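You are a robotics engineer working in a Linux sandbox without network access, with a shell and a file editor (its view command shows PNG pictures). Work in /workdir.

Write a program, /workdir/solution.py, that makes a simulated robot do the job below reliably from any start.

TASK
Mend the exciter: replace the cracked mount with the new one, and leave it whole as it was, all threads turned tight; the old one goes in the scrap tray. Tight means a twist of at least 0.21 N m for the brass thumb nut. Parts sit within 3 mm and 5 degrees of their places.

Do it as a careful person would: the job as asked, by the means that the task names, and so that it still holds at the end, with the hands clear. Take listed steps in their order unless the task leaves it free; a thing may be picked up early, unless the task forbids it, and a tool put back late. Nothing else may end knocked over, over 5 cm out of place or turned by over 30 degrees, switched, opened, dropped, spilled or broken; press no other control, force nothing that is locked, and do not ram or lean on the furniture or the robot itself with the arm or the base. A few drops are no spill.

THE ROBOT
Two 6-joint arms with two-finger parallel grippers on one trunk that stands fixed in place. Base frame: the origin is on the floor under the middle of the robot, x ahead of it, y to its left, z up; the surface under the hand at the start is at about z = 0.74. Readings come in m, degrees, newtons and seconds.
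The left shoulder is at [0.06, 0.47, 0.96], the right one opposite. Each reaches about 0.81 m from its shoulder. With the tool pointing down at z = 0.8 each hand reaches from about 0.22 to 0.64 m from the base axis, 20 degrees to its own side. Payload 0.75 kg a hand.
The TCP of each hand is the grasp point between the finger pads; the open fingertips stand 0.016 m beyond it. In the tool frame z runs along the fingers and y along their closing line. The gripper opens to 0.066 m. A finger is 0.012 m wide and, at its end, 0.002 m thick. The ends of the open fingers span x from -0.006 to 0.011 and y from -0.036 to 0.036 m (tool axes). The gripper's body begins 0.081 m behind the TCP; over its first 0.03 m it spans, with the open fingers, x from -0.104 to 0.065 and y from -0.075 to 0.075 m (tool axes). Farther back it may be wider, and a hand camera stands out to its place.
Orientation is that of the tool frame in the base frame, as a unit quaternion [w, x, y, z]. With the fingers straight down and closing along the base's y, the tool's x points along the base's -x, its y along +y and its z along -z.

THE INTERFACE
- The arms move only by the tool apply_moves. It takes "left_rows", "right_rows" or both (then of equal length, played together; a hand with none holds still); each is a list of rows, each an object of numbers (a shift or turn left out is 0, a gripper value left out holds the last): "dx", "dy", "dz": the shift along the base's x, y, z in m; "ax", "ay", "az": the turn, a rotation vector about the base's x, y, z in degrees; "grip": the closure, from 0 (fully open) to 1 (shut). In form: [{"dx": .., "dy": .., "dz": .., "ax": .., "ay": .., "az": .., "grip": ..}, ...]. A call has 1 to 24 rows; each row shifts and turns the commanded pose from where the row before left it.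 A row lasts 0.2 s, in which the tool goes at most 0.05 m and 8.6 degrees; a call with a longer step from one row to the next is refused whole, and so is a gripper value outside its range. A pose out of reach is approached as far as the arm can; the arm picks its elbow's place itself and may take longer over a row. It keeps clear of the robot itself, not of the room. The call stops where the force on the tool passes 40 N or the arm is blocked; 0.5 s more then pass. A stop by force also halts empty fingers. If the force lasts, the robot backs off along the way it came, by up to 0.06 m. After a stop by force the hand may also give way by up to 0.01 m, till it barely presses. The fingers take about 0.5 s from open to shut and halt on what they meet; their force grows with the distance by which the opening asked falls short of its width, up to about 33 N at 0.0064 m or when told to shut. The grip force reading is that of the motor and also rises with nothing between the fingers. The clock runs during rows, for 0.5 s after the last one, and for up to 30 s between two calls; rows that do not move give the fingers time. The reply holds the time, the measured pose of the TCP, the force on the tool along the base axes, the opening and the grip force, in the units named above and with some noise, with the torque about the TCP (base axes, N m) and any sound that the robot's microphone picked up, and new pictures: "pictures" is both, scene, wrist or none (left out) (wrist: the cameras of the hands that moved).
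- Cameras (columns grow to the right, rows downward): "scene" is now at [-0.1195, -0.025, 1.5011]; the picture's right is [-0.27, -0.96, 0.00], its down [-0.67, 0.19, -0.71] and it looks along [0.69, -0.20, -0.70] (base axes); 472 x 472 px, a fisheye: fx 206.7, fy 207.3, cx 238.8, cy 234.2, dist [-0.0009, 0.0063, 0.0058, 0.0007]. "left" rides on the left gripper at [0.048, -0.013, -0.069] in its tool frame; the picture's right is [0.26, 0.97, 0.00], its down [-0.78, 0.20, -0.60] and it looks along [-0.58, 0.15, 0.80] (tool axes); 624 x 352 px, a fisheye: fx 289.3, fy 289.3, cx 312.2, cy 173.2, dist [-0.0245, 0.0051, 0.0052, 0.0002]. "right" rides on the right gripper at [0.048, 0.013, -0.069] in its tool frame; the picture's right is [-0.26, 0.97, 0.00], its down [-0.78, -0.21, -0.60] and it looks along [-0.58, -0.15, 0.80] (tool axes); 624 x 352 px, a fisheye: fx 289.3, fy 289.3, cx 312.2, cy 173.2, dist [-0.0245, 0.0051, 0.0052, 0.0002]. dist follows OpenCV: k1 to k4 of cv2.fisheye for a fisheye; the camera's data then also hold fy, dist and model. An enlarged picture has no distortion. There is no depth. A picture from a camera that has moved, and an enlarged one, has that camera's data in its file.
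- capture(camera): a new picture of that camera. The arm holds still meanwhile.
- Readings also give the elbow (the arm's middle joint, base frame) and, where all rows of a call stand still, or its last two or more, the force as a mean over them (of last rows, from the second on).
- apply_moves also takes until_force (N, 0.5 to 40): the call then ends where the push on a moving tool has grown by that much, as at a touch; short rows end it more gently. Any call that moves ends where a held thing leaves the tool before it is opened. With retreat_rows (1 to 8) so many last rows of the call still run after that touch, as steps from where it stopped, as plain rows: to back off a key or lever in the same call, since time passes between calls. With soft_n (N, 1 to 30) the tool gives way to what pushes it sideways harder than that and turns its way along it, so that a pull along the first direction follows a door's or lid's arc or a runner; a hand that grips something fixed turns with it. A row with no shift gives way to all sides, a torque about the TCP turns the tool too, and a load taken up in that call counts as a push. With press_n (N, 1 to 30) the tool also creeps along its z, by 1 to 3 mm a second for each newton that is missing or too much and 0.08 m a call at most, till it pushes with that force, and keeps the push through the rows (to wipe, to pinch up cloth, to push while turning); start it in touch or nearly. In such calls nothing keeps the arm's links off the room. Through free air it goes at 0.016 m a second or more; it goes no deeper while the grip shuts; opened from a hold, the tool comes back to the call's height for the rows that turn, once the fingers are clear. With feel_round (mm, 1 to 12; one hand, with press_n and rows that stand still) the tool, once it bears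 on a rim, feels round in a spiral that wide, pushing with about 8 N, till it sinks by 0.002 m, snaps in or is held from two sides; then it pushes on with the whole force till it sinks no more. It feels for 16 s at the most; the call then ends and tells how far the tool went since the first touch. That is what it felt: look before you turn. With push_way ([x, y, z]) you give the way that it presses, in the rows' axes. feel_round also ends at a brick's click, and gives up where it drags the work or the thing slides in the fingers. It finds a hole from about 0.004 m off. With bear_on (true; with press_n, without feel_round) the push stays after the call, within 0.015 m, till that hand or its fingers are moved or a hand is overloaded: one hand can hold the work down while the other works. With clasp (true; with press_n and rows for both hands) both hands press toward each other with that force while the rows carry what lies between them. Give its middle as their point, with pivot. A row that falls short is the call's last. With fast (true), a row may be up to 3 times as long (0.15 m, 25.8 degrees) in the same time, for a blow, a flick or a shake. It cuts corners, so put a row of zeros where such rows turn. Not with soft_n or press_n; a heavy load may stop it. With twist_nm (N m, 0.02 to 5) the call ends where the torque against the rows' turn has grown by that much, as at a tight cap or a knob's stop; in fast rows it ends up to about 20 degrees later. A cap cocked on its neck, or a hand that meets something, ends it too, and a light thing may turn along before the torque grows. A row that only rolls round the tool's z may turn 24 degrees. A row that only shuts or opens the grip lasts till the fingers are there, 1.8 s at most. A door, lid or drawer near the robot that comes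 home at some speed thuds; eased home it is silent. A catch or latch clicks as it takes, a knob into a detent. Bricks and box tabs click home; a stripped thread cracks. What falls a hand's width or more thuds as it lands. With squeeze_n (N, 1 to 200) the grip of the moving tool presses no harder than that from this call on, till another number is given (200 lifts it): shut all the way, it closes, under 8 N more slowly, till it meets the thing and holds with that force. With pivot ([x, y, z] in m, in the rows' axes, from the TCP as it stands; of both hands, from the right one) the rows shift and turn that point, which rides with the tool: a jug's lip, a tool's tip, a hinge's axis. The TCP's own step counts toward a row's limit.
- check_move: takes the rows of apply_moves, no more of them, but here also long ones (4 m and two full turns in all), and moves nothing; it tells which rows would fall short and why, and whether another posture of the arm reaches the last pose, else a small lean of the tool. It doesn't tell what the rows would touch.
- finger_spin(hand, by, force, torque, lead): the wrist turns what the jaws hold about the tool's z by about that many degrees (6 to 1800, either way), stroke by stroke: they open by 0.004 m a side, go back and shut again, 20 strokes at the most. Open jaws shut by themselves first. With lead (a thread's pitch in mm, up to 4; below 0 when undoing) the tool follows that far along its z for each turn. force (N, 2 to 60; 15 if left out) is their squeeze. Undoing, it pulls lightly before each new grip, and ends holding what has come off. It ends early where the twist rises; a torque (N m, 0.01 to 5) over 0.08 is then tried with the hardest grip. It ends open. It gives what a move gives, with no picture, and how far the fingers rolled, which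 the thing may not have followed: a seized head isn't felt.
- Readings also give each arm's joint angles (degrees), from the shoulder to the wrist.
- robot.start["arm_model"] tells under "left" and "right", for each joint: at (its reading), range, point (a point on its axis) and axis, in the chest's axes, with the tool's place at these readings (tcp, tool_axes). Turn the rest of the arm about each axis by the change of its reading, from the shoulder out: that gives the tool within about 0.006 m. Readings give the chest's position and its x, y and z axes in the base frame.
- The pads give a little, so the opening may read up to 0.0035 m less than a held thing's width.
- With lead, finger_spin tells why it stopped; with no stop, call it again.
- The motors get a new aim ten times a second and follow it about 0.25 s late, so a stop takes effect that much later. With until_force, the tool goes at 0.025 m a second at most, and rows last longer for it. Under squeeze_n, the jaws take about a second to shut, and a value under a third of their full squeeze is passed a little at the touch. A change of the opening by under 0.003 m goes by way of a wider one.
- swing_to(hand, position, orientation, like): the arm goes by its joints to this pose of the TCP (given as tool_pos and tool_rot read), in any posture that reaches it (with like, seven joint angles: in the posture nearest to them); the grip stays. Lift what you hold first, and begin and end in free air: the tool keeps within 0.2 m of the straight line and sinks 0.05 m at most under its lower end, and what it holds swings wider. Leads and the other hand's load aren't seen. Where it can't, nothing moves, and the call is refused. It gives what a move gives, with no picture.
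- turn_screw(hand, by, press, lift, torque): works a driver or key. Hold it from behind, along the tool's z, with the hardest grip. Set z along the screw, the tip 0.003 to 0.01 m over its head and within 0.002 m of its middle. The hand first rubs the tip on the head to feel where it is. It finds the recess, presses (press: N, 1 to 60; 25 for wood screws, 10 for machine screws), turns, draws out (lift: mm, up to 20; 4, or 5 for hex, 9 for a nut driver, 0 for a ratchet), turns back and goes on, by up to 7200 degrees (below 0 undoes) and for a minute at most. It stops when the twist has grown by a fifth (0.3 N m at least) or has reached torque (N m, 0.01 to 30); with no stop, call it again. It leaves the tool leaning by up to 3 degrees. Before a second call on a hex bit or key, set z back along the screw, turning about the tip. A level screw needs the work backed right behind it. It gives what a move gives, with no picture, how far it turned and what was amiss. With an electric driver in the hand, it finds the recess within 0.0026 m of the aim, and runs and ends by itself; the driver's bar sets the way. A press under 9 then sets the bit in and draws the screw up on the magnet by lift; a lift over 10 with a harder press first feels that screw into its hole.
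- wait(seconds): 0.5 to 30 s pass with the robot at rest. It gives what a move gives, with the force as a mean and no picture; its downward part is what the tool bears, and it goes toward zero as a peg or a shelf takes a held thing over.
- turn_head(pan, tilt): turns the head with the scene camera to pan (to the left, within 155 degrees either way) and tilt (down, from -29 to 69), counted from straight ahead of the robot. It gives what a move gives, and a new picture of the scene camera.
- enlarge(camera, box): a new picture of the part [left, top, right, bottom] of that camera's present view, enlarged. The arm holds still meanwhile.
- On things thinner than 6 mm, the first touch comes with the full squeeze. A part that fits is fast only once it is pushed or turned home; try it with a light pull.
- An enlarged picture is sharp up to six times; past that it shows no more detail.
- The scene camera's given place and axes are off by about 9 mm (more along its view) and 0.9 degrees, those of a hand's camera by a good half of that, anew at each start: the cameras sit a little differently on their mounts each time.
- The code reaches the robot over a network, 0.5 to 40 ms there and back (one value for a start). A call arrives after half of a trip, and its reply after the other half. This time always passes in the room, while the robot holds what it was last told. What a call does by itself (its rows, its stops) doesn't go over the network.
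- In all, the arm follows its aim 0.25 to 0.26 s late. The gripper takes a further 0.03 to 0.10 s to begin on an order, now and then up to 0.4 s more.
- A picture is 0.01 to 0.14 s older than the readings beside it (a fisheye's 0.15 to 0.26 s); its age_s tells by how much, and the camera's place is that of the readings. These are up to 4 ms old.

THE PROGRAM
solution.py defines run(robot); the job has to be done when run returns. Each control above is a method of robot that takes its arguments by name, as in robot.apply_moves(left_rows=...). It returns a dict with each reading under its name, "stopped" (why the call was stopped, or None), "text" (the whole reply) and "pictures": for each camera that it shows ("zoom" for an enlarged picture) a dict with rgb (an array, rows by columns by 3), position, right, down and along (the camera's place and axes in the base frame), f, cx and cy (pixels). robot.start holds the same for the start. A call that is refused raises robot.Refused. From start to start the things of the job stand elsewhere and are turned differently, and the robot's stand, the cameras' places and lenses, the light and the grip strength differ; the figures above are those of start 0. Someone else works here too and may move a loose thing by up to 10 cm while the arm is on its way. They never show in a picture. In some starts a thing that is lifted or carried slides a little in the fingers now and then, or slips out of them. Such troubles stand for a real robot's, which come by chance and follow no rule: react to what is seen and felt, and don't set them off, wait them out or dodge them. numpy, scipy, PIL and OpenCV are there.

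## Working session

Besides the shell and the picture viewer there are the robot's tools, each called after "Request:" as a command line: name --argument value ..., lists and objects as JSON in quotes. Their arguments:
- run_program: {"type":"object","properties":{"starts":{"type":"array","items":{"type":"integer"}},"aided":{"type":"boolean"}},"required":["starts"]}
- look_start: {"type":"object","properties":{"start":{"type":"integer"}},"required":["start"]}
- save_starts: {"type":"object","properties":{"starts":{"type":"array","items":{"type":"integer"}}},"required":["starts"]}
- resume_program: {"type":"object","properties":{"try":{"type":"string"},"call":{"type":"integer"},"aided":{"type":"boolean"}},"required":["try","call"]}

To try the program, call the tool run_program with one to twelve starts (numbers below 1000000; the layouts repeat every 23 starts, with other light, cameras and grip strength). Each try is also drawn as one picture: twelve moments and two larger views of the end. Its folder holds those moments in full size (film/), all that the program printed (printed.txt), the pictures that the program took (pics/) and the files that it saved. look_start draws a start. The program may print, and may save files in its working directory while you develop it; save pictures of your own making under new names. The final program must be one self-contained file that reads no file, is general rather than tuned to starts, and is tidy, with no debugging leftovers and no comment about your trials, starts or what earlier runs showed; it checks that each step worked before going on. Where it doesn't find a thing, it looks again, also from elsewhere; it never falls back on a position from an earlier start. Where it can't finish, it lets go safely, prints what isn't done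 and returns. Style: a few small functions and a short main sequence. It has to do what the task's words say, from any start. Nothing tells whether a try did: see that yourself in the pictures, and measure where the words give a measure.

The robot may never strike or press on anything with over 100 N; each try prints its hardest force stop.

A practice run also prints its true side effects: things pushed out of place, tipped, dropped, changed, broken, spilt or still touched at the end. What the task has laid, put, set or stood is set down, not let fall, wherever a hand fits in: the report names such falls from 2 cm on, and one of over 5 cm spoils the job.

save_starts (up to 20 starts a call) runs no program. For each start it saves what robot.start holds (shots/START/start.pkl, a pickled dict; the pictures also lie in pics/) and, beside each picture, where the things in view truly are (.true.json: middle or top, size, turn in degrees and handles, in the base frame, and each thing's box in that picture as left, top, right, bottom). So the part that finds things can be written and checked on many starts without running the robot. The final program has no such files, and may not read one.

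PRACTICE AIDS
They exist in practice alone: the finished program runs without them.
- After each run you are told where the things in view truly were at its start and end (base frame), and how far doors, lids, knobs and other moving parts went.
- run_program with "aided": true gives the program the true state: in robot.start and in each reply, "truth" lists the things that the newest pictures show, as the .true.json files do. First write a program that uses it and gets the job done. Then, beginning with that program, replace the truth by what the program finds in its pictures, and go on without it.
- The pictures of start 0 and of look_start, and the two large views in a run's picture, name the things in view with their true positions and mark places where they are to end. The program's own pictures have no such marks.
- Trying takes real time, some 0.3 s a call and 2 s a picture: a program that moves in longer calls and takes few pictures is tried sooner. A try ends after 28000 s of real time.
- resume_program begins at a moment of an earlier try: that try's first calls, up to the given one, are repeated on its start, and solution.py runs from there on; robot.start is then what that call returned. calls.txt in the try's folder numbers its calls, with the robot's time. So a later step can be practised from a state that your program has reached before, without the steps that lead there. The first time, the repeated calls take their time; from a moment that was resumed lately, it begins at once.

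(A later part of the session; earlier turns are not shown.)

```bash
cd /workdir/dev; cat p1_geom.py p2*.py p3*.py
```

```text
"""Mend the exciter: take it apart, swap the cracked mount for the new one and put it together again.

Things are found by fitting the edges of their shapes to the pictures. The arms read their poses only roughly, so each
hand corrects its own from what its camera sees of the things that are already known. Every step is checked in a
picture or by the twist on the wrist, and is tried again where it has not worked.
"""
from collections import namedtuple
from contextlib import suppress
from operator import itemgetter

import cv2
import numpy as np
from scipy.spatial import ConvexHull
from scipy.spatial.transform import Rotation

# ---------------------------------------------------------------- poses (4 x 4, metres and degrees)


def turn(vector):
    return Rotation.from_rotvec(vector, degrees=True).as_matrix()


def angles(matrix):
    return Rotation.from_matrix(matrix[:3, :3]).as_rotvec(degrees=True)


def pose(place=(0, 0, 0), axes=np.eye(3)):
    matrix = np.eye(4)
    matrix[:3, :3], matrix[:3, 3] = axes, place
    return matrix


def carry(frame, points):
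    return np.asarray(points) @ frame[:3, :3].T + frame[:3, 3]


def nudged(frame, step):
    """The frame shifted by step[:3] and turned about its origin by step[3:], both in the outer axes."""
    return pose(frame[:3, 3] + step[:3], turn(step[3:]) @ frame[:3, :3])


def raised(frame, height):
    return pose(frame[:3, 3] + [0, 0, height], frame[:3, :3])


def heading_of(vector):
    return np.degrees(np.arctan2(vector[1], vector[0]))


def tilt_of(frame):
    return np.degrees(np.arccos(np.clip(frame[2, 2], -1, 1)))


def offset(frame, origin):
    """The step that takes origin to frame."""
    return np.r_[frame[:3, 3] - origin[:3, 3], angles(frame[:3, :3] @ origin[:3, :3].T)]


inv, norm, first = np.linalg.inv, np.linalg.norm, itemgetter(0)


class Solid:
    """A convex piece of a thing, given by its corners. A drawn one shows its edges, a firm one is in the way."""

    def __init__(self, corners, drawn=True, firm=True):
        hull = ConvexHull(corners)
        self.drawn, self.firm = drawn, firm
        self.planes, face = np.unique(hull.equations.round(6) + 0.0, axis=0, return_inverse=True)
        edges = [(*np.delete(simplex, k), face[i], face[j]) for i, simplex in enumerate(hull.simplices)
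                 for k, j in enumerate(hull.neighbors[i]) if face[i] < face[j]]
        edges = np.array(edges)
        self.ends, self.sides = hull.points[edges[:, :2]], edges[:, 2:]
        self.sharp = np.einsum("ij,ij->i", *self.planes[self.sides.T, :3]) < 0.8

    def outline(self, eye):
        """The edges that face the eye: the silhouette and the creases."""
        facing = (self.planes @ np.r_[eye, 1] > 0)[self.sides].sum(1)
        return self.ends[(facing == 1) | (facing == 2) & self.sharp]

    def hides(self, eye, points, skin=0.0003):
        start = self.planes @ np.r_[eye, 1] + skin
        slope = (points - eye) @ self.planes[:, :3].T
        cross = -start / np.where(np.abs(slope) < 1e-12, 1e-12, slope)
        enter = np.where(slope < 0, cross, 0).max(1)
        return enter < np.where(slope >= 0, cross, 1).min(1).clip(max=1)


def box(x, y, low, high, at=(0, 0), rounded=0, **kind):
    arc = rounded * (1 - np.array([(1, 0), (0.866, 0.5), (0.5, 0.866), (0, 1)]))
    return Solid([(at[0] + a * (x / 2 - dx), at[1] + b * (y / 2 - dy), z)
                  for a in (-1, 1) for b in (-1, 1) for dx, dy in arc for z in (low, high)], **kind)


def lathe(*rings, at=(0, 0), lying=None):
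    """A round solid through rings of (radius, height); lying puts its axis along y at that height."""
    spoke = np.linspace(0, 2 * np.pi, 32, endpoint=False)
    points = np.array([(at[0] + r * np.cos(a), at[1] + r * np.sin(a), h) for r, h in rings for a in spoke])
    return Solid(points if lying is None else points[:, [0, 2, 1]] + [0, 0, lying])


class View:
    """One picture, with its lens and its edges."""

    def __init__(self, picture):
        self.rgb, self.screens, self.share = picture["rgb"], [], 0
        self.focal = np.array([picture["f"], picture.get("fy", picture["f"])])
        self.centre, self.dist = np.array([picture["cx"], picture["cy"]]), picture.get("dist")
        axes = np.array([picture["right"], picture["down"], picture["along"]]).T
        self.pose = pose(picture["position"], Rotation.from_matrix(axes).as_matrix())
        self.lab = cv2.cvtColor(self.rgb.astype(np.float32) / 255, cv2.COLOR_RGB2Lab)
        smooth = cv2.GaussianBlur(self.lab, (0, 0), 0.8)
        gx, gy = cv2.Sobel(smooth, -1, 1, 0, scale=0.125), cv2.Sobel(smooth, -1, 0, 1, scale=0.125)
        self.slopes = np.dstack([gx, gy])
        field = np.dstack([(gx * gx - gy * gy).sum(2), 2 * (gx * gy).sum(2)])
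        self.field = field / (norm(field, axis=2, keepdims=True) + 3.0 ** 2)

    def project(self, points):
        """Pixels of points given in the camera's frame."""
        flat, depth = points[..., :2], points[..., 2:]
        if self.dist is None:
            return flat / np.maximum(depth, 1e-4) * self.focal + self.centre
        radius = norm(flat, axis=-1, keepdims=True) + 1e-12
        theta = np.arctan2(radius, depth)
        return flat / radius * theta * np.polyval([*self.dist[::-1], 1], theta ** 2) * self.focal + self.centre

    def sample(self, image, pixels):
        pixels = np.float32(pixels)
        return cv2.remap(image, pixels[..., 0], pixels[..., 1], cv2.INTER_LINEAR)

    def contour(self, things, screens=(), spacing=3.0):
        """Points and directions along the visible edges of things, a list of (solids, frame)."""
        eye, points, ways = self.pose[:3, 3], [], []
        for solids, frame in things:
            ends = carry(frame, np.vstack([s.outline(carry(inv(frame), eye)) for s in solids if s.drawn]))
            span = ends[:, 1] - ends[:, 0]
            sight = ends.mean(1) - eye
            seen = norm(np.cross(span, sight), axis=1) / (sight ** 2).sum(1) * self.focal[0]
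            mark = np.arange(0.5, seen.sum() / spacing) * spacing
            edge = np.searchsorted(np.cumsum(seen), mark)
            points.append(ends[edge, 1] - span[edge] * ((np.cumsum(seen)[edge] - mark) / seen[edge])[:, None])
            ways.append(span[edge] / norm(span[edge], axis=1, keepdims=True))
        points, ways = np.vstack(points), np.vstack(ways)
        local = carry(inv(self.pose), points)
        pixels = self.project(local)
        keep = (pixels > 3).all(1) & (pixels < np.array(self.rgb.shape[1::-1]) - 4).all(1)
        keep &= local[:, 2] > 0.5 * norm(local, axis=1)
        points, ways = points[keep], ways[keep]
        for solids, frame in [*things, *screens]:
            back = inv(frame)
            for solid in [solid for solid in solids if solid.firm]:
                keep = ~solid.hides(carry(back, eye), carry(back, points))
                points, ways = points[keep], ways[keep]
        return points, ways

    def flow(self, points, ways, pivot):
        """Pixels of edge points, the edges' normals, and how the pixels move with a step about the pivot."""
        back = inv(self.pose)
        pixels = self.project(carry(back, points))
        shift = np.stack([self.project(carry(back, points + 1e-5 * e)) - pixels for e in np.eye(3)], -1) / 1e-5
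        along = np.einsum("nij,nj->ni", shift, ways)
        normals = along[:, ::-1] * [1, -1] / norm(along, axis=1, keepdims=True)
        return pixels, normals, np.concatenate([shift, np.radians(np.cross((points - pivot)[:, None], shift))], 2)

    def support(self, field, pixels, normals):
        """For each row of pixels, how well the edges there agree with these normals."""
        double = np.c_[normals[:, 0] ** 2 - normals[:, 1] ** 2, 2 * normals.prod(1)]
        return self.sample(field, pixels).reshape(len(pixels), -1) @ double.ravel() / len(normals)

    def unexplained(self, things, blur):
        """The edges that do not belong to these things."""
        field = self.field.copy()
        for pixel in self.project(carry(inv(self.pose), self.contour(things, spacing=1.5)[0])) if things else []:
            cv2.circle(field, pixel.round().astype(int).tolist(), 2, (0, 0), -1)
        return cv2.GaussianBlur(field, (0, 0), blur)

    def scan(self, field, things, frame, places):
        """The place, among these, where things that ride on a frame lie best on edges: its score and the frame."""
        points, ways = self.contour([(solids, frame @ place) for solids, place in things])
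        if len(points) < 12:
            return 0, frame
        points, ways = points[::len(points) // 70 + 1], ways[::len(points) // 70 + 1]
        shifts = places - frame[:3, 3] * [1, 1, 0]
        pixels = self.project(carry(inv(self.pose), points + shifts[:, None]))
        scores = self.support(field, pixels, self.flow(points, ways, frame[:3, 3])[1])
        return scores.max(), pose(shifts[scores.argmax()]) @ frame

    def search(self, pixels, normals, motion, spread):
        """The step, within about spread, that lays most of the contour on edges."""
        rng = np.random.default_rng(0)
        motion = motion @ spread
        steps = rng.normal(size=(3000, 6))
        steps[0] = 0
        across = np.einsum("ni,nij->nj", normals, motion)
        reach = np.sqrt((across ** 2).sum(1).mean())
        blur = max(reach / 3, 1.5)
        while True:
            field = cv2.GaussianBlur(self.field, (0, 0), blur)
            shape = np.linalg.cholesky(inv(across.T @ across / len(across) / blur ** 2 + 4 * np.eye(6)))
            for _ in range(4):
                moved = pixels + (steps @ motion.reshape(-1, 6).T).reshape(len(steps), -1, 2)
                score = self.support(field, moved, normals) * (1 - 0.01 * (steps ** 2).sum(1))
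                best = steps[np.argsort(-score)[:60]]
                steps = np.vstack([best, np.repeat(best, 10, 0) + rng.normal(size=(600, 6)) @ shape.T * 0.5])
            if blur <= 1.5:
                return spread @ best[0]
            blur = max(blur / 1.7, 1.5)

    def nearest_edges(self, pixels, normals, reach):
        """How far along each normal the nearest clear edge lies, and how clear it is (0 to 1)."""
        marks = np.arange(-reach - 1, reach + 1.1, 0.5)
        line = pixels[:, None] + marks[:, None] * normals[:, None]
        slope = sum(self.sample(self.slopes[..., 3 * k:3 * k + 3], line) * normals[:, None, None, k] for k in (0, 1))
        size = norm(slope, axis=2)
        left, middle, right = size[:, :-2], size[:, 1:-1], size[:, 2:]
        merit = np.sqrt(middle) * ((middle > left) & (middle >= right)) * np.exp(-(marks[1:-1] / reach) ** 2)
        rows, peak = np.arange(len(pixels)), merit.argmax(1)
        left, middle, right = left[rows, peak], middle[rows, peak], right[rows, peak]
        finer = 0.25 * (right - left) / np.maximum(2 * middle - left - right, 1e-6)
        return marks[peak + 1] + finer.clip(-0.3, 0.3), (merit.max(1) > 0) * middle ** 2 / (middle ** 2 + 1.5 ** 2)

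    def fit(self, things, frame, spread, screens=()):
        """Where things that ride on one frame are: the frame, its covariance and the share of matching edges.

        The frame is sought within spread: six standard deviations, or a matrix of them.
        """
        spread = np.diag(spread) if np.ndim(spread) == 1 else spread
        guess, information, share = frame, inv(spread @ spread.T), 0.0
        prior = information
        for reach in (None, None, 4, 3, 2, 2):
            points, ways = self.contour([(solids, frame @ place) for solids, place in things], screens)
            if len(points) < 12:
                return guess, inv(prior), 0.0
            pixels, normals, motion = self.flow(points, ways, frame[:3, 3])
            if reach is None:
                some = slice(None, None, len(points) // 300 + 1)
                width = spread if frame is guess else spread / 4
                frame = nudged(frame, self.search(pixels[some], normals[some], motion[some], width))
                continue
            miss, clear = self.nearest_edges(pixels, normals, reach)
            across, step = np.einsum("ni,nij->nj", normals, motion), np.zeros(6)
            for _ in range(6):
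                match = clear / (1 + ((miss - across @ step) / (0.3 * reach)) ** 2) ** 2
                information = across.T * (0.5 * match) @ across + prior
                step = np.linalg.solve(information, across.T @ (0.5 * match * miss) - prior @ offset(frame, guess))
            frame, share = nudged(frame, step), np.mean(clear * (np.abs(miss - across @ step) < 1))
        return frame, inv(information), share


# ---------------------------------------------------------------- shapes, each standing on its own origin

def finger(side):
    """The wedge at the end of a finger and the rest of it, with the inner face of the tip at y = 0."""
    wedge = [(-2.6, 0, 16), (7.6, 0, 16), (-2.6, 2.2, 16), (7.2, 2.2, 16),
             (-18.4, 4.4, -28.7), (16, 4.4, -28.7), (-18.4, 20.7, -28.7), (16.4, 20.7, -28.7)]
    root = [(x, y, z) for z, xs, ys in ((-26, (-19, 17), (3, 21)), (-45, (-26, 30), (4, 28)), (-80, (-28, 30), (4, 28)))
            for x in xs for y in ys]
    scale = np.array([1, side, 1]) / 1000
    return [Solid(wedge * scale), Solid(root * scale, drawn=False)]


def bore(height, y=0):
    return lathe((0.0045, 0), (0.0045, height), at=(0, y))


FINGERS = {side: finger(side) for side in (1, -1)}
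STUDS = {"left": 0.078, "right": -0.078}
STUD_TOP, UNDER_THREAD = 0.079, 0.054
SEATS = {"mount": 0.014, "platform": 0.038, "bush": 0.046, "nut": 0.061}
ROUND = {"mount": 0.024, "bush": 0.015, "nut": 0.015}
SHAPES = {
    "board": [box(0.27, 0.66, -0.012, 0, at=(0.035, 0))],
    "bed": [box(0.1, 0.23, 0, 0.0136)],
    "studs": [lathe((0.004, 0.014), (0.004, 0.0778), (0.003, STUD_TOP), at=(0, y)) for y in STUDS.values()],
    "nut": [lathe((0.008, 0), (0.008, 0.005)), lathe((0.0148, 0.005), (0.0148, 0.015)), bore(0.015)],
    "bush": [lathe((0.015, 0), (0.015, 0.015)), bore(0.015)],
    "mount": [lathe((0.02, 0), (0.02, 0.024)), bore(0.024)],
    "platform": [box(0.052, 0.2, 0, 0.008), *[bore(0.008, y) for y in STUDS.values()], box(0.03, 0.034, 0.008, 0.018),
                 lathe((0.019, -0.022), (0.021, -0.02), (0.021, 0.02), (0.019, 0.022), lying=0.034),
                 lathe((0.012, -0.032), (0.012, 0.032), lying=0.028)],
    "tray": [box(0.1, 0.12, 0.0297, 0.03, rounded=0.0075, firm=False), box(0.094, 0.114, 0, 0.004, drawn=False),
             *[box(0.003, 0.11, 0, 0.03, at=(x, 0), drawn=False) for x in (-0.0485, 0.0485)],
             *[box(0.09, 0.003, 0, 0.03, at=(0, y), drawn=False) for y in (-0.0585, 0.0585)]],
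}


class Part:
    """A thing with its place on whatever carries it: the bed, a hand or, with None, the bench."""

    def __init__(self, name, place, on=None):
        self.name, self.kind, self.place, self.on = name, name.split()[-1], place, on
        self.faint = False

    def frame(self):
        return self.place if self.on is None else self.on.frame() @ self.place

    def set(self, frame, on):
        self.place, self.on = frame if on is None else inv(on.frame()) @ frame, on

    def thing(self):
        return SHAPES[self.kind], self.frame()

    def corners(self, frame):
        return carry(frame, np.vstack([solid.ends.reshape(-1, 3) for solid in SHAPES[self.kind]]))

    def distance(self, points):
        """How far the points are from it at least; below zero inside it."""
        local = carry(inv(self.frame()), points)
        return np.min([(local @ s.planes[:, :3].T + s.planes[:, 3]).max(1) for s in SHAPES[self.kind] if s.firm], 0)
```

```bash
cd /workdir/dev; cat p4_hand.py
```

```text
# ---------------------------------------------------------------- the arms

OPEN = 0.066
TIP = np.array([0.002, 0, 0.016])
DOWN = np.diag([-1.0, 1.0, -1.0])
SAG = np.array([0, -1.7, -0.65, 0, 0, 0])
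FRICTION = np.array([0.12, 1.45, 0.5, 0.2, 0.35, 0.4])
LOAD = np.array([0, -0.8, -0.5, 0, 0, 0])
# An arm's errors: those of its six joints, of its base's pose and of its tool's pose.
DOUBT = [1, 0.7, 0.7, 2.5, 2.5, 3.5] + [0.015, 0.015, 0.012, 0.1, 0.1, 1.5] + [0.0008] * 3 + [0.3] * 3
DRIFT = [0] * 6 + [0.0004] * 3 + [0] * 6 + [0.05] * 3
JOINTS, NO_SHOULDER, LIGHT = [0, 1, 2, 3, 4, 5], [0, 2, 3, 4, 5], [0, 3, 4, 5]


class Hand:
    """One arm. Its poses are in the bed's frame, corrected by what its camera has seen."""

    def __init__(self, robot, side, base):
        self.robot, self.side, self.base = robot, side, base
        model, chest = robot.start["arm_model"][side], np.array(robot.start["chest position"])
        self.used = np.any(model["axis"], axis=1)
        self.home, self.pivots = np.array(model["at"])[self.used], np.array(model["point"])[self.used] + chest
        self.axes = np.array(model["axis"])[self.used]
        self.axes /= norm(self.axes, axis=1, keepdims=True)
        self.tool = pose(model["tcp"] + chest, Rotation.from_matrix(np.transpose(model["tool_axes"])).as_matrix())
        self.error, self.doubt = np.zeros(18), np.diag(np.square(DOUBT))
        self.sag, self.friction, self.load = SAG.copy(), FRICTION.copy(), None
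        self.read(robot.start)
        self.order, self.synced, self.camera = self.reading, False, None

    def chain(self, joints):
        """The tool's pose at these joint angles, and its step for a degree of each joint."""
        link, axes, pivots = np.eye(4), [], []
        for axis, pivot, matrix in zip(self.axes, self.pivots, turn(self.axes * (joints - self.home)[:, None])):
            axes.append(link[:3, :3] @ axis)
            pivots.append(carry(link, pivot))
            link = link @ pose(pivot - matrix @ pivot, matrix)
        tool = link @ self.tool
        return tool, np.vstack([np.radians(np.cross(axes, tool[:3, 3] - np.array(pivots))).T, np.transpose(axes)])

    def solve(self, goal, joints, free=JOINTS):
        """The joint angles that come nearest to a pose; the light joints alone cannot mind its height."""
        weights, joints = np.array([1000, 1000, 1000 * (free != LIGHT), 0.3, 0.3, 1.5]), joints.copy()
        for _ in range(40):
            tool, jacobian = self.chain(joints)
            miss = offset(goal, tool) * weights
            step = np.linalg.lstsq(jacobian[:, free] * weights[:, None], miss, rcond=None)[0]
            joints[free] += step / max(1, np.abs(step).max() / 10)
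            if np.abs(step).max() < 1e-3:
                return joints
        raise Trouble(f"a pose is out of the {self.side} arm's reach")

    def frame(self, error=None):
        """Where the tool is."""
        error = self.error if error is None else error
        return nudged(self.base, error[6:12]) @ self.chain(self.joints + error[:6])[0] @ nudged(np.eye(4), error[12:])

    def joints_for(self, goal, near, free=JOINTS):
        goal = inv(nudged(self.base, self.error[6:12])) @ goal @ inv(nudged(np.eye(4), self.error[12:]))
        return self.solve(goal, near + self.error[:6], free) - self.error[:6]

    def read(self, reply):
        w, x, y, z = reply[f"{self.side}_tool_rot"]
        self.reading = pose(reply[f"{self.side}_tool_pos"], Rotation.from_quat([x, y, z, w]).as_matrix())
        self.joints = self.solve(self.reading, np.array(reply[f"{self.side}_joint angles"])[self.used])
        self.gap, self.reply = reply[f"{self.side}_finger_gap"], reply

    def lead(self, joints, ways=0):
        """The command that brings the joints to these angles from these sides, against weight and friction."""
        lag = self.sag + self.friction * ways
        lag[1] *= abs(self.chain(joints)[1][2, 1]) / np.radians(0.6)
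        return self.chain(joints + lag + (0 if self.load is None else self.load))[0]

    def learn(self, before, aim, ways):
        """Correct the sag and the friction of the joints that have moved by how far they fell short."""
        short = (aim - self.joints).clip(-1, 1) * (ways * (self.joints - before) > 0.3)
        if self.load is None:
            self.sag += 0.25 * short
            self.friction = (self.friction + 0.1 * short * ways).clip(0.5 * FRICTION, 2 * FRICTION)
        else:
            self.load += 0.4 * short

    def sync(self):
        """Give the arm a command that is exactly known, as it is not at the start or after a stop."""
        self.order = self.lead(self.joints)
        like = np.zeros(len(self.used))
        like[self.used] = self.joints
        orientation = np.roll(Rotation.from_matrix(self.order[:3, :3]).as_quat(), 1)
        self.read(self.robot.swing_to(hand=self.side, position=self.order[:3, 3].tolist(),
                                      orientation=orientation.tolist(), like=like.tolist()))
        self.synced = not self.reply["stopped"]

    def play(self, orders, **options):
        """Command the arm through a list of poses and gaps. False if the call was stopped."""
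        rows = []
        for order in orders:
            if np.ndim(order) == 0:
                rows.append({"grip": float(np.clip(1 - order / OPEN, 0, 1))})
                continue
            step = offset(order, self.order).round(7)
            rolls = norm(step[:3]) < 1e-6 and norm(np.cross(step[3:], order[:3, 2])) < 1e-3
            count = int(max(norm(step[:3]) / 0.045, norm(step[3:]) / (23 if rolls else 8.2))) + 1
            rows += [dict(zip(("dx", "dy", "dz", "ax", "ay", "az"), (step / count).tolist()))] * count
            self.order = order
        for row in range(0, len(rows), 24):
            self.read(self.robot.apply_moves(**{f"{self.side}_rows": rows[row:row + 24]}, **options))
            if self.reply["stopped"]:
                note("STOPPED", self.reply["stopped"])  # DBG
                self.order, self.synced = self.reading, False
                return False
        return True

    def move(self, goal, pace=0.025, touching=False):
        """Go straight to a pose, ending slowly.

        The shoulder moves in jerks and cannot raise a load, so the other joints stand in for it then.
        """
        start, before = self.frame(), self.joints
        step, joints, orders = offset(goal, start), before, []
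        length, left = max(norm(step[:3]), norm(step[3:]) / 280), [0]
        while left[-1] <= length:
            left.append(left[-1] + min(pace, 0.001 + 0.6 * left[-1]))
        spared = length < 0.05 and abs(self.joints_for(goal, before)[1] - before[1]) < 1.3
        for share in 1 - np.array(left[-2::-1]) / left[-1]:
            joints, last = self.joints_for(nudged(start, step * share), joints), joints
            if spared or self.load is not None and joints[1] < last[1]:
                with suppress(Trouble):
                    joints = self.joints_for(nudged(start, step * share), last, NO_SHOULDER)
            ways = np.sign((joints - last).round(2))
            orders.append(self.lead(joints, ways))
        if not self.play(orders + orders[-1:]):
            raise Trouble(f"the {self.side} hand was {self.reply['stopped']}")
        if not touching:
            self.learn(before, joints, ways)
        note('   mv', self.side[0], 'S' if spared else '-', 'short', joints - self.joints, 'ways', ways[1:3], 'dq', (self.joints - before)[1:3], 'q3 %.0f' % joints[2], 'sag', self.sag[[1, 2, 4]], 'fr', self.friction[[1, 2, 4]], 'miss', offset(goal, self.frame()) * MM, '' if self.load is None else self.load)  # DBG

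    def settle(self, goal, across, height, tries=6):
        """Bring the tool within these distances of a pose by small steps, with the shoulder at rest."""
        extra = np.zeros(6)
        for k in range(tries):
            miss = offset(goal, self.frame())
            if norm(miss[:2]) < across and abs(miss[2]) < height:
                break
            aim = self.joints_for(goal, self.joints, LIGHT if abs(miss[2]) < height else NO_SHOULDER)
            ways = np.sign((aim - self.joints).round(1))
            self.play([self.lead(aim + extra, ways)] * 2)
            extra += 0.5 * (aim - self.joints).clip(-0.6, 0.6) * np.abs(ways)
        miss = offset(goal, self.frame())
        note('   settle', k, miss * MM)  # DBG
        return norm(miss[:2]) < 2 * across and abs(miss[2]) < 2 * height

    def feel(self, goal, twisting):
        """Bear lightly on what lies under a pose and feel round it with the light joints, till the hand sinks."""
        extra = np.zeros(6)
        for k in range(9):
            size = max(k - 2, 0) / 3000
            step = size * np.array([np.cos(2.4 * k), np.sin(2.4 * k), 0, 0, 0, 600 * twisting * np.sin(1.3 * k)])
            above = self.frame()[2, 3] > goal[2, 3] + 0.002
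            aim = self.joints_for(nudged(goal, step), self.joints, NO_SHOULDER if above else LIGHT)
            aim[2] += np.degrees(0.001 if above else 0.005) / abs(np.degrees(self.chain(aim)[1][2, 2]))
            self.play([self.lead(aim + extra, np.sign((aim - self.joints).round(1)))] * 2)
            note('   feel', k, offset(self.frame(), goal) * MM, step[:2] * 1e3, np.array(self.reply[self.side + '_contact_force']))  # DBG
            if self.frame()[2, 3] < goal[2, 3] - 0.0035:
                return
            extra[LIGHT] = (0.7 * extra + 0.5 * (aim - self.joints)).clip(-0.8, 0.8)[LIGHT]

    def relax(self):
        """Take all push off the joints, so that the arm rests where it is."""
        self.play([self.lead(self.joints)])

    def rolled(self, degrees):
        """The arm's command, turned about the hand's own axis."""
        return self.order @ pose(axes=turn([0, 0, degrees]))

    def grip(self, gap, **options):
        self.play([gap, self.order], **options)
        return self.gap

    def fingers(self, tool):
        return [(FINGERS[side], tool @ pose((0, side * self.gap / 2, 0))) for side in (1, -1)]

    def calibrate(self):
        """Find the camera's place on the hand from the open fingers in its picture."""
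        view = View(self.robot.capture(camera=self.side)["pictures"][self.side])
        view.pose = inv(self.reading) @ view.pose
        tool, _, share = view.fit(self.fingers(np.eye(4)), np.eye(4), [0.006, 0.004, 0.007, 0.3, 0.3, 0.3])
        note('cal', self.side, share)  # DBG
        if share < 0.5:
            raise Trouble(f"the {self.side} hand's camera does not show its fingers")
        self.camera = inv(tool) @ view.pose

    def picture(self):
        self.read(self.robot.apply_moves(**{f"{self.side}_rows": [{}]}, pictures="wrist"))
        view = View(self.reply["pictures"][self.side])
        view.pose, view.screens = self.frame() @ self.camera, self.fingers(self.frame())
        return view

    def register(self, view, things, screens):
        """Learn from the known things in a new picture where the hand is."""
        tool, sizes = self.frame(), np.sqrt(np.diag(self.doubt)) / 100
        effect = np.transpose([offset(self.frame(self.error + e), tool) for e in np.diag(sizes)]) / sizes
        self.doubt += np.diag(np.square(DRIFT))
        prior = effect @ self.doubt @ effect.T
        room = np.linalg.cholesky(prior + np.diag(np.square([0.0015] * 3 + [0.4] * 3)))
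        anchor = pose(tool[:3, 3])
        found, blur, share = view.fit([(solids, inv(anchor) @ frame) for solids, frame in things], anchor, room,
                                      [*view.screens, *screens])
        seen = offset(anchor @ inv(found) @ tool, tool)
        if share > 0.45:
            gain = self.doubt @ effect.T @ inv(prior + blur)
            self.error, self.doubt = self.error + gain @ seen, self.doubt - gain @ effect @ self.doubt
        view.pose, view.screens, view.share = self.frame() @ self.camera, self.fingers(self.frame()), share
        note("look", self.side, seen * MM, share)  # DBG
        return view

    def shoulder(self):
        return carry(self.base, self.pivots[1])

    def bearing(self, point):
        return heading_of(point - self.shoulder())

    def distance(self, point):
        return norm((point - self.shoulder())[..., :2], axis=-1)

    def stretch(self, tool):
        """How far the wrist is from the shoulder."""
        return norm(carry(tool, [0, 0, -0.2]) - self.shoulder())

    def slopes(self, tool):
        """By how many degrees the upper arm rises, the wrist bends, and the forearm rolls to bend it that way."""
        arm = carry(tool, [0, 0, -0.2]) - self.shoulder()
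        line, fold = np.degrees([np.arctan2(arm[2], norm(arm[:2])), np.arccos(min(norm(arm) / 0.606, 1))])
        ahead, aside, up = tool[:3, 2] @ turn([0, 0, heading_of(arm)]) @ turn([0, fold - line, 0])
        return line + fold, np.degrees(np.arccos(ahead)), abs(heading_of([-up, aside]))


class Trouble(Exception):
    """A step has not worked."""


def tool_at(point, heading, lean):
    """The tool's pose with the middle of the fingertips at a point, leaning back from a heading."""
    axes = turn([0, 0, heading]) @ turn([0, -lean, 0]) @ DOWN
    return pose(np.subtract(point, axes @ TIP), axes)


def hand_points(gap):
    """Points on the fingers, the camera and the gripper's body, in the tool's frame."""
    fingers = [(x, side * (gap * 500 + y), 16 - d) for d in (0, 8, 16, 25, 35, 45, 60) for side in (1, -1)
               for x in (-3 - 0.35 * d, 2, 8 + 0.2 * d) for y in (0.1 * d, 2 + 0.41 * d)]
    camera = [(x, y, -55) for x in (30, 50, 70) for y in (-35, -12, 12, 35)]
    body = [(x, y, -81) for x in range(-100, 71, 17) for y in range(-75, 76, 15)]
    body += [(x, y, z) for x in (-100, 65) for y in range(-60, 61, 20) for z in range(-100, -181, -20)]
    return np.array(fingers + camera + body) / 1000
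```

```bash
cd /workdir/dev; cat p5_scene.py p6_plan.py
```

```text
# ---------------------------------------------------------------- what lies where

BOARD_TOP = 0.752
FLAT = np.array([0.003, 0.003, 0.0003, 0.05, 0.05, 1])
HELD = np.array([0.002, 0.002, 0.002, 3, 3, 1])
UPRIGHT = np.array([0.0004, 0.0004, 0.002, 0.3, 0.3, 0.1])
LOOSE = np.array([0.004, 0.004, 0.004, 6, 6, 3])
CLEAR = 0.11


def grid(centre, reach, step):
    xs, ys = (np.arange(-r, r + 1e-6, step) for r in reach)
    return np.array([(centre[0] + x, centre[1] + y, 0) for x in xs for y in ys])


def attitudes(part):
    """The ways in which a thing may have come to rest on the level z = 0."""
    if part.kind not in ROUND:
        return [pose(axes=turn([0, 0, heading])) for heading in range(-90, 90, 6)]
    tilts = [(0, 0), *[(25, heading) for heading in range(0, 360, 90)]]
    tilts += [(90, heading) for heading in range(0, 360 if part.kind == "nut" else 180, 30)]
    tilts += [(180, 0)] * (part.kind == "nut")
    frames = [pose(axes=turn([0, 0, heading]) @ turn([0, tilt, 0])) for tilt, heading in tilts]
    return [landed(part, frame, np.zeros(3)) for frame in frames]


def landed(part, frame, point):
    """The frame, shifted so that the part rests on a point."""
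    middle = carry(frame, [0, 0, ROUND.get(part.kind, 0) / 2])
    return pose(point - [*middle[:2], part.corners(frame)[:, 2].min()]) @ frame


def blueness(view, points):
    pixels = view.project(carry(inv(view.pose), points))
    return -np.median(view.sample(view.lab, pixels[None])[..., 2])


def side_blueness(view, mount):
    facing = heading_of(view.pose[:3, 3] - mount.frame()[:3, 3])
    side = [turn([0, 0, facing + a]) @ [0.018, 0, z] for a in range(-50, 51, 10) for z in (0.004, 0.008, 0.012)]
    return blueness(view, mount.frame()[:3, 3] + np.array(side))


def levelled(frame, height):
    return pose([*frame[:2, 3], height], turn([0, 0, heading_of(frame[:3, 0])]))


class Scene:
    """The two hands and the things on the bench, in the frame that the exciter's bed had at the start."""

    def __init__(self, robot):
        self.robot, self.head, self.wide = robot, pose((0, 0, -BOARD_TOP)), None
        self.hands = [Hand(robot, side, self.head) for side in STUDS]
        self.board, self.bed = Part("board", pose()), Part("bed", pose())
        self.platform = Part("platform", pose((0, 0, SEATS["platform"])), self.bed)
        self.mounts, self.bushes, self.nuts = (
            [Part(f"{side} {kind}", pose((0, y, SEATS[kind])), self.bed) for side, y in STUDS.items()]
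            for kind in ("mount", "bush", "nut"))
        self.studs, self.tray, self.spare = Part("studs", pose(), self.bed), Part("tray", None), Part("new mount", None)
        self.parts = [self.board, self.bed, self.studs, self.platform, *self.mounts, *self.bushes, *self.nuts]
        self.missing, self.cracked = {}, None

    def lose(self, part, view=None):
        """Note that a part has to be sought, first in this picture. Gives the trouble to raise."""
        self.missing[part] = view
        return Trouble(f"the {part.name} is not where it was")

    def on_bed(self, point):
        return carry(self.bed.frame(), point)

    def studs_for(self, part):
        return [0] if part is self.platform else STUDS.values() if part.kind in ROUND else []

    def stud_under(self, part):
        """Where across the bed a part sits on the studs, or None."""
        *across, height = carry(inv(self.bed.frame()), part.frame()[:3, 3])
        seats = [y for y in self.studs_for(part) if norm(np.subtract(across, [0, y])) < 0.012]
        return seats[0] if seats and height < STUD_TOP - 0.002 else None

    def others(self, *parts):
        return [p for p in self.parts if p not in parts and p.on not in parts]

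    def group(self, part, *unsure):
        """The shapes of a part and of what it carries, with their places on it."""
        riders = [(SHAPES[p.kind], p.place) for p in self.parts if p.on is part and p not in unsure]
        return [(SHAPES[part.kind], pose()), *riders]

    def held(self, hand):
        return next((part for part in self.parts if part.on is hand), None)

    def hands_for(self, part):
        return [part.on] if isinstance(part.on, Hand) else self.hands

    def nearest(self, point):
        """The hand to use at a point: a busy one, or else the nearer one."""
        return min(self.hands, key=lambda hand: (not self.held(hand), hand.distance(point)))

    def ground(self, points, part):
        """The points, set down on whatever lies under them."""
        points = points * [1, 1, 0]
        heights, under = np.full(len(points), -0.012), self.others(part, self.studs)
        for level in (0, 0.004, *SEATS.values()):
            heights[np.min([p.distance(points + [0, 0, level - 0.001]) for p in under], 0) < 0] = level
        return points + heights[:, None] * [0, 0, 1]

    def travel(self, hand, goal):
        """Go to a pose over the top of everything."""
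        part = self.held(hand)
        floor = CLEAR + (TIP[2] if part is None else hand.frame()[2, 3] - part.frame()[2, 3])
        if hand.frame()[2, 3] < floor - 0.01:
            hand.move(raised(hand.frame(), floor - hand.frame()[2, 3]))
        hand.sync()
        if goal[2, 3] < floor - 0.005:
            hand.move(raised(goal, floor - goal[2, 3]))
        hand.move(goal)

    def clear(self, busy=None):
        """Move the empty hands, but for a busy one, out of the way and out of the head's view."""
        for hand in self.hands:
            side = np.sign(STUDS[hand.side])
            rest = hand.base @ tool_at([0.3, 0.4 * side, 1.0], -10 * side, 0)
            if hand is not busy and not self.held(hand) and norm(offset(rest, hand.frame())[:3]) > 0.03:
                hand.move(raised(hand.frame(), max(0.03, 0.15 - hand.frame()[2, 3])))
                hand.move(rest, pace=0.04)

    def look(self, hand, *unsure, pushed=False):
        """A picture from a hand, placed by the things whose places are known. The bed may have been pushed."""
        view, unsure = hand.picture(), [p for p in self.parts if p in unsure or isinstance(p.on, Hand)]
        if pushed:
            self.locate(view, self.bed, FLAT, *unsure)
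        return hand.register(view, [p.thing() for p in self.others(*unsure)], [p.thing() for p in unsure])

    def look_down(self, hand, point, *unsure):
        """A picture of a point from high above it, or from as near as the hand reaches."""
        bearing = hand.bearing(point)
        reach = np.clip(hand.distance(point) - 0.08, 0.3, 0.54)
        self.travel(hand, tool_at(hand.shoulder() * [1, 1, 0] + turn([0, 0, bearing]) @ [reach, 0, 0.16], bearing, 10))
        return self.look(hand, *unsure)

    def use(self, hand):
        """Make room for a hand, which gets its bearings when it is first used."""
        self.clear(hand)
        if hand.camera is None:
            hand.calibrate()
            for x, y in ((0, 0), (0, 0.08), (0, -0.08), (-0.06, 0), (0.06, 0)):
                if self.look_down(hand, self.on_bed([x, y, 0])).share > 0.5:
                    return hand
            raise Trouble(f"the {hand.side} hand's camera does not show the exciter")
        return hand

    def locate(self, view, part, spread=None, *unsure):
        """Bring a part's place up to date from a picture. False if it does not show there."""
        if spread is None:
            spread = HELD if isinstance(part.on, Hand) else FLAT if tilt_of(part.frame()) < 5 else LOOSE
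        screens = [*view.screens, *[p.thing() for p in [*self.others(part), *unsure]]]
        if part is self.bed and len(view.contour([part.thing()], screens)[0]) < 70:
            note('  bed hidden')  # DBG
            return True
        for width in (1, 2.5):
            frame, _, share = view.fit(self.group(part, *unsure), part.frame(), spread * width, screens)
            note('  locate', part.name, offset(frame, part.frame()) * MM, '->', frame[:3, 3] * 1e3, share)  # DBG
            if share > (0.35 if part.faint else 0.58 if part.kind in ROUND and not isinstance(part.on, Hand) else 0.45):
                part.set(frame, part.on)
                part.faint &= share < 0.65
                return True
        return False

    def watch(self, hand, *parts):
        """Look with a hand's camera and make sure that these parts are about where they were."""
        view = self.look(hand, *[part for part in parts if part is not self.bed])
        for part in parts:
            if not self.locate(view, part):
                shot(self, view, 'lost')  # DBG
                raise self.lose(part, view)
        shot(self, view, parts[-1].kind)  # DBG
        return view

    def zoom(self, centre, reach):
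        """An enlarged picture of a patch of the bench from the head."""
        corners = [(centre[0] + x, centre[1] + y, z) for x in (-reach[0], reach[0]) for y in (-reach[1], reach[1])
                   for z in (0, 0.05)]
        pixels = self.wide.project(carry(inv(self.head @ self.wide.pose), corners))
        pixels = pixels.clip(0, np.array(self.wide.rgb.shape[1::-1]) - 1).astype(int)
        picture = self.robot.enlarge(camera="scene", box=[*pixels.min(0).tolist(), *pixels.max(0).tolist()])
        view = View(picture["pictures"]["zoom"])
        view.pose = self.head @ view.pose
        return view

    def survey(self, centre, reach, *unsure):
        """An enlarged picture, placed by the things whose places are known."""
        view = self.zoom(centre, reach)
        frame, _, share = view.fit([p.thing() for p in self.others(*unsure)], pose(), [0.002] * 3 + [0.2] * 3)
        if share > 0.5:
            view.pose = inv(frame) @ view.pose
        return view

    def find_exciter(self):
        """Find the exciter on its board, and count all places from its bed."""
        self.clear()
        for pan in (0, 25, -25):
            self.wide = View(self.robot.turn_head(pan=pan, tilt=50)["pictures"]["scene"])
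            centre = turn([0, 0, pan]) @ [0.52, 0, 0]
            view = self.zoom(centre, (0.2, 0.48))
            field, places = view.unexplained([], 2), grid(centre, (0.2, 0.4), 0.007)
            frames = [pose(centre, turn([0, 0, heading])) for heading in range(-90, 90, 10)]
            frame = max((view.scan(field, self.group(self.bed), f, places) for f in frames), key=first)[1]
            frame, _, share = view.fit([p.thing() for p in self.parts], frame, [0.008, 0.008, 0.01, 1, 1, 4])
            note('exciter', frame[:3, 3] * 1e3, share)  # DBG
            if share > 0.6:
                eye = view.pose[:3, 3]
                level = pose(eye, turn(np.degrees(np.cross(frame[:3, 2], [0, 0, 1])))) @ pose(-eye) @ frame
                for hand in self.hands:
                    hand.base = inv(level) @ self.head
                self.head = inv(frame) @ self.head
                return
        raise Trouble("the exciter is not to be seen")

    def seek(self, view, part, centre, reach):
        """The match for a part that explains most edges in a patch of a picture: its share of edges and its frame."""
        known = [p.thing() for p in self.others(part)] + view.screens
        field = view.unexplained(known, view.focal[0] * 0.002 / norm(view.pose[:3, 3] - centre))
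        stacked = [(0, y, z) for y in self.studs_for(part) for z in np.arange(SEATS["mount"], STUD_TOP + 0.002, 0.003)]
        places = np.vstack([self.ground(grid(centre, reach, 0.003), part), *map(self.on_bed, stacked)])
        places, matches = places[(np.abs(places - centre)[:, :2] < np.add(reach, 0.002)).all(1)], []
        guesses = [view.scan(field, self.group(part), pose(centre) @ frame, places) for frame in attitudes(part)]
        for score, guess in sorted(guesses, key=first)[-5:]:
            frame, _, share = view.fit(self.group(part), guess, LOOSE, known)
            if not 8 < tilt_of(frame) < 172:
                low = part.corners(frame).mean(0) * [1, 1, 0]
                level = self.ground(low[None], part)[0]
                flat = levelled(frame, frame[2, 3]) @ pose(axes=turn([180 * (tilt_of(frame) > 90), 0, 0]))
                if abs(part.corners(flat)[:, 2].min() - level[2]) < 0.005:
                    flat = landed(part, flat, np.r_[flat[:2, 3], level[2]])
                frame, _, share = view.fit(self.group(part), flat, FLAT, known)
            note('  seek', part.name, score, share, frame[:3, 3] * 1e3, tilt_of(frame))  # DBG
            edges = len(view.contour([(solids, frame @ place) for solids, place in self.group(part)], known)[0])
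            matches.append(((share - 0.45) * edges, min(share, 3 * score), frame))
        return max(matches, key=first)[1:]

    def way_up(self, view, part, frame):
        """A bush is the same at both ends. The new mount has its grey face on top."""
        if part.kind not in ("bush", "mount"):
            return frame
        ends = [frame, frame @ pose((0, 0, ROUND[part.kind]), turn([180, 0, 0]))]
        sight = view.pose[:3, 3] - frame[:3, 3]
        far, near = sorted(ends, key=lambda end: end[:3, 2] @ sight)
        if part is self.spare and near[:3, 2] @ sight > 0.25 * norm(sight):
            ring = [turn([0, 0, angle]) @ [0.011, 0, ROUND["mount"]] for angle in range(0, 360, 15)]
            note('  face', blueness(view, carry(near, ring)))  # DBG
            return far if blueness(view, carry(near, ring)) > 14 else near
        return min(ends, key=tilt_of)

    def views(self, part):
        """Pictures in which to seek a part: round its last place and all over the board, from the head and a hand."""
        patches = [np.array([0, y, 0]) for y in (0.24, -0.24, 0)]
        if part.place is not None:
            patches.insert(0, part.frame()[:3, 3] * [1, 1, 0])
        if self.missing.get(part):
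            yield self.missing[part], patches[0], (0.04, 0.04)
        self.clear()
        for centre in patches:
            yield self.survey(centre, (0.19, 0.17), part), centre, (0.17, 0.15)
        around = grid(patches[0], (0.05, 0.06), 0.1)
        for centre in [patches[0], *around, *grid((0.03, 0), (0.06, 0.24), 0.12)]:
            yield self.look_down(self.use(self.nearest(centre)), centre, part), centre, (0.08, 0.1)

    def find(self, part):
        """Seek a part until it shows. One that turns up where it was lost only shows faintly there."""
        for view, centre, reach in self.views(part):
            share, frame = self.seek(view, part, centre, reach)
            if share > 0.67:
                part.faint = part.place is not None and norm(offset(frame, part.frame())[:2]) < 0.008
                frame = self.way_up(view, part, frame)
                part.set(frame, None)
                if self.stud_under(part) is not None:
                    part.place, part.on = pose((0, self.stud_under(part), frame[2, 3])), self.bed
                self.parts += [part] * (part not in self.parts)
                self.missing.pop(part, None)
                shot(self, view, 'found')  # DBG
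                return
            shot(self, view, 'sought')  # DBG
        raise Trouble(f"the {part.name} is not to be seen")

    def find_cracked(self):
        """Find the one of the two mounts whose rubber is not the sound blue, with the head or else with a hand."""
        middle = self.on_bed([0, 0, 0])
        self.clear()
        for hand in (None, self.nearest(middle)):
            view = self.look_down(self.use(hand), middle) if hand else self.survey(middle, (0.08, 0.14))
            blues = [side_blueness(view, mount) for mount in self.mounts]
            note('blue', np.array(blues)); shot(self, view, 'mounts')  # DBG
            if np.ptp(blues) > 15:
                self.cracked = self.mounts[np.argmin(blues)]
                return
        raise Trouble("the cracked mount cannot be told from the sound one")


# ---------------------------------------------------------------- where to put things and how to hold them

GRIP_HEIGHT = {"nut": 0.005, "bush": 0.005, "mount": 0.013, "platform": 0.024}
WIDTH = {"nut": 0.03, "bush": 0.03, "mount": 0.04, "platform": 0.042}
ROOM = 0.014
LEANS, BANK = (-38, 44), 13
Plan = namedtuple("Plan", "cost hand lean take put", defaults=[None] * 4)


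def grip_point(part, frame):
    """Where the fingertips go: on a part that has fallen over, just under its widest place."""
    if tilt_of(frame) < 45 or part.kind not in ROUND:
        return carry(frame, [0, 0, GRIP_HEIGHT[part.kind]])
    widest = carry(frame, [0, 0, 0.01 if part.kind == "nut" else ROUND[part.kind] / 2])
    return np.r_[widest[:2], max(widest[2] - 0.004, part.corners(frame)[:, 2].min() + 0.004)]


def hold_at(hand, part, point, heading, lean):
    """The tool's pose on a part. On the platform it banks round the motor toward the robot, to save reach."""
    bank = turn([0, 0, heading]) @ [BANK * np.sign(STUDS[hand.side]) * (part.kind == "platform"), 0, 0]
    middle = point + [0, 0, 0.01]
    return pose(middle, turn(bank)) @ pose(-middle) @ tool_at(point, heading, lean)


def excess(value, limit, scale):
    return (np.maximum(value - limit, 0) / scale) ** 2


def stance(scene, hand, part, point, lean, headings):
    """The cost and the heading of the best hold at a point: in easy reach and clear of other things."""
    points, bearing, options = hand_points(WIDTH[part.kind] + ROOM), hand.bearing(point), []
    reach = 0.535 if part.kind == "platform" else 0.56
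    for heading in headings or bearing + np.arange(-60, 61, 15):
        tool, swing = hold_at(hand, part, point, heading, lean), abs((heading - bearing + 180) % 360 - 180)
        _, bend, roll = hand.slopes(tool)
        cost = (swing / 45) ** 2 + excess(swing, 110, 3) + excess(25, bend, 4) + excess(roll, 80, 4)
        cost += excess(hand.stretch(raised(tool, max(0.03, CLEAR - point[2]))), reach, 0.007)
        cost += excess(carry(tool, [0, 0, -0.2])[0], 0.15, 0.02) + excess(hand.distance(point), 0.655, 0.005)
        if cost < 500:
            near = [p for p in scene.others(part) if p.distance(point[None])[0] < 0.25]
            cost += sum(excess(0.012, p.distance(carry(tool, points)).min(), 0.004) for p in near)
        options.append((cost, heading))
    return min(options)


def holds(hand, part, start, end):
    """The ways to hold a part: the headings when taking and putting it, and by how much the lean has to change."""
    tilt = tilt_of(start)
    if part.kind == "platform":
        return [(*[[heading_of(frame[:3, 0]) - 90 * np.sign(STUDS[hand.side])] for frame in (start, end)], 0)]
    if tilt < 8:
        return [(None, None, 0)]
    return [([heading_of(way * start[:2, 2])] if tilt < 172 else None, None, way * tilt) for way in (1, -1)]


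def plan(scene, part, start, end):
    """The best way for one hand to carry a part from one frame to another.

    A part that has fallen over is turned so far toward upright that it tips the rest of the way, or on to its side.
    """
    plans, spare = [Plan(1e9)], np.interp(tilt_of(start), [45, 90, 180], [0, 25, 100])
    points = grip_point(part, start), grip_point(part, raised(end, 0.007 * (spare > 10)))
    for hand in [hand for hand in scene.hands_for(part) if hand.distance(np.array(points)).max() < 0.7]:
        for takes, puts, change in holds(hand, part, start, end):
            for lean in np.linspace(*LEANS, 13) if change else range(10, 36, 5):
                later = np.clip(lean + change, *LEANS)
                cost = excess(abs(lean + change - later), spare, 3) + (abs(lean - 18) + abs(later - 18)) / 10
                if cost > 50:
                    continue
                take = stance(scene, hand, part, points[0], lean, takes)
                put = stance(scene, hand, part, points[1], later, puts)
                if part.kind == "platform":
                    tools = [hold_at(hand, part, point, way[1], lean) for point, way in zip(points, (take, put))]
                    cost += excess(hand.slopes(tools[1])[0], hand.slopes(tools[0])[0], 0.7)
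                plans.append(Plan(cost + take[0] + put[0], hand, lean, take[1], put[1]))
    return min(plans, key=first)


def free_places(scene, part, taken):
    """Grids of places with their cost: on the board, away from its front edge, and for a mount on the bare bed."""
    places, long = grid((0.03, 0), (0.11, 0.3), 0.01), part.kind == "platform"
    for heading in range(-75, 76, 15) if long else [0]:
        cost = 10 * norm(places - part.frame()[:3, 3], axis=1) + abs(heading) / 45 + excess(-0.03, places[:, 0], 0.015)
        for along in np.linspace(-0.08, 0.08, 5) if long else [0]:
            points = places + turn([0, 0, heading]) @ [0, along, 0.008]
            gaps = np.min([p.distance(points) for p in scene.others(part, scene.board) + taken], 0)
            off_board = (np.abs(points[:, :2] - [0.03, 0]) > [0.115, 0.301]).any(1)
            in_tray = scene.tray.distance(points * [1, 1, 0]) < 0.01
            cost += excess(0.06 if tilt_of(part.frame()) < 45 else 0.1, gaps, 0.015) + 100 * (off_board | in_tray)
        yield heading, places, cost
    if part.kind == "mount" and tilt_of(part.frame()) < 8 and scene.stud_under(scene.platform) is None:
        places = scene.on_bed(grid((-0.01, 0), (0.01, 0.02), 0.01) + [0, 0, SEATS["mount"]])
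        yield 0, places, np.ones(len(places))


def reach_costs(scene, part, heading, places):
    """What places cost in reach: for either hand, for both, and close to either.

    The platform has to go along the arc that the hand sweeps with its shoulder at rest.
    """
    if part.kind == "platform":
        wrists = [(hand, [-0.045, 0.075 * np.sign(STUDS[hand.side]), 0]) for hand in scene.hands_for(part)]
        return [((hand.distance(places + turn([0, 0, heading]) @ wrist) + 0.022
                  - hand.distance(scene.on_bed(wrist))) / 0.008) ** 2 for hand, wrist in wrists]
    distances = np.array([hand.distance(places) for hand in scene.hands_for(part)])
    far = [*excess(distances, 0.58, 0.02), excess(distances, 0.62, 0.02).sum(0)] if len(distances) > 1 else []
    return [*far, *excess(distances, 0.46, 0.02)]


def parking(scene, part, onward, taken=()):
    """A free place on the board from where a part can later be carried on to a frame."""
    options = []
    for heading, places, cost in free_places(scene, part, list(taken)):
        for total in cost + np.array(reach_costs(scene, part, heading, places)):
            if total.min() < 100:
                place = pose(places[total.argmin()], turn([0, 0, heading]))
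                carries = plan(scene, part, part.frame(), place).cost + plan(scene, part, place, onward).cost
                options.append((cost[total.argmin()] + carries, place))
    cost, place = min(options, key=first, default=(1e9, None))
    if cost > 1000:
        raise Trouble(f"there is no place within reach for the {part.name}")
    note('SPOT', part.name, cost, place[:2, 3] * 1e3, heading_of(place[:2, 0]))  # DBG
    return Part(part.name, place)
```

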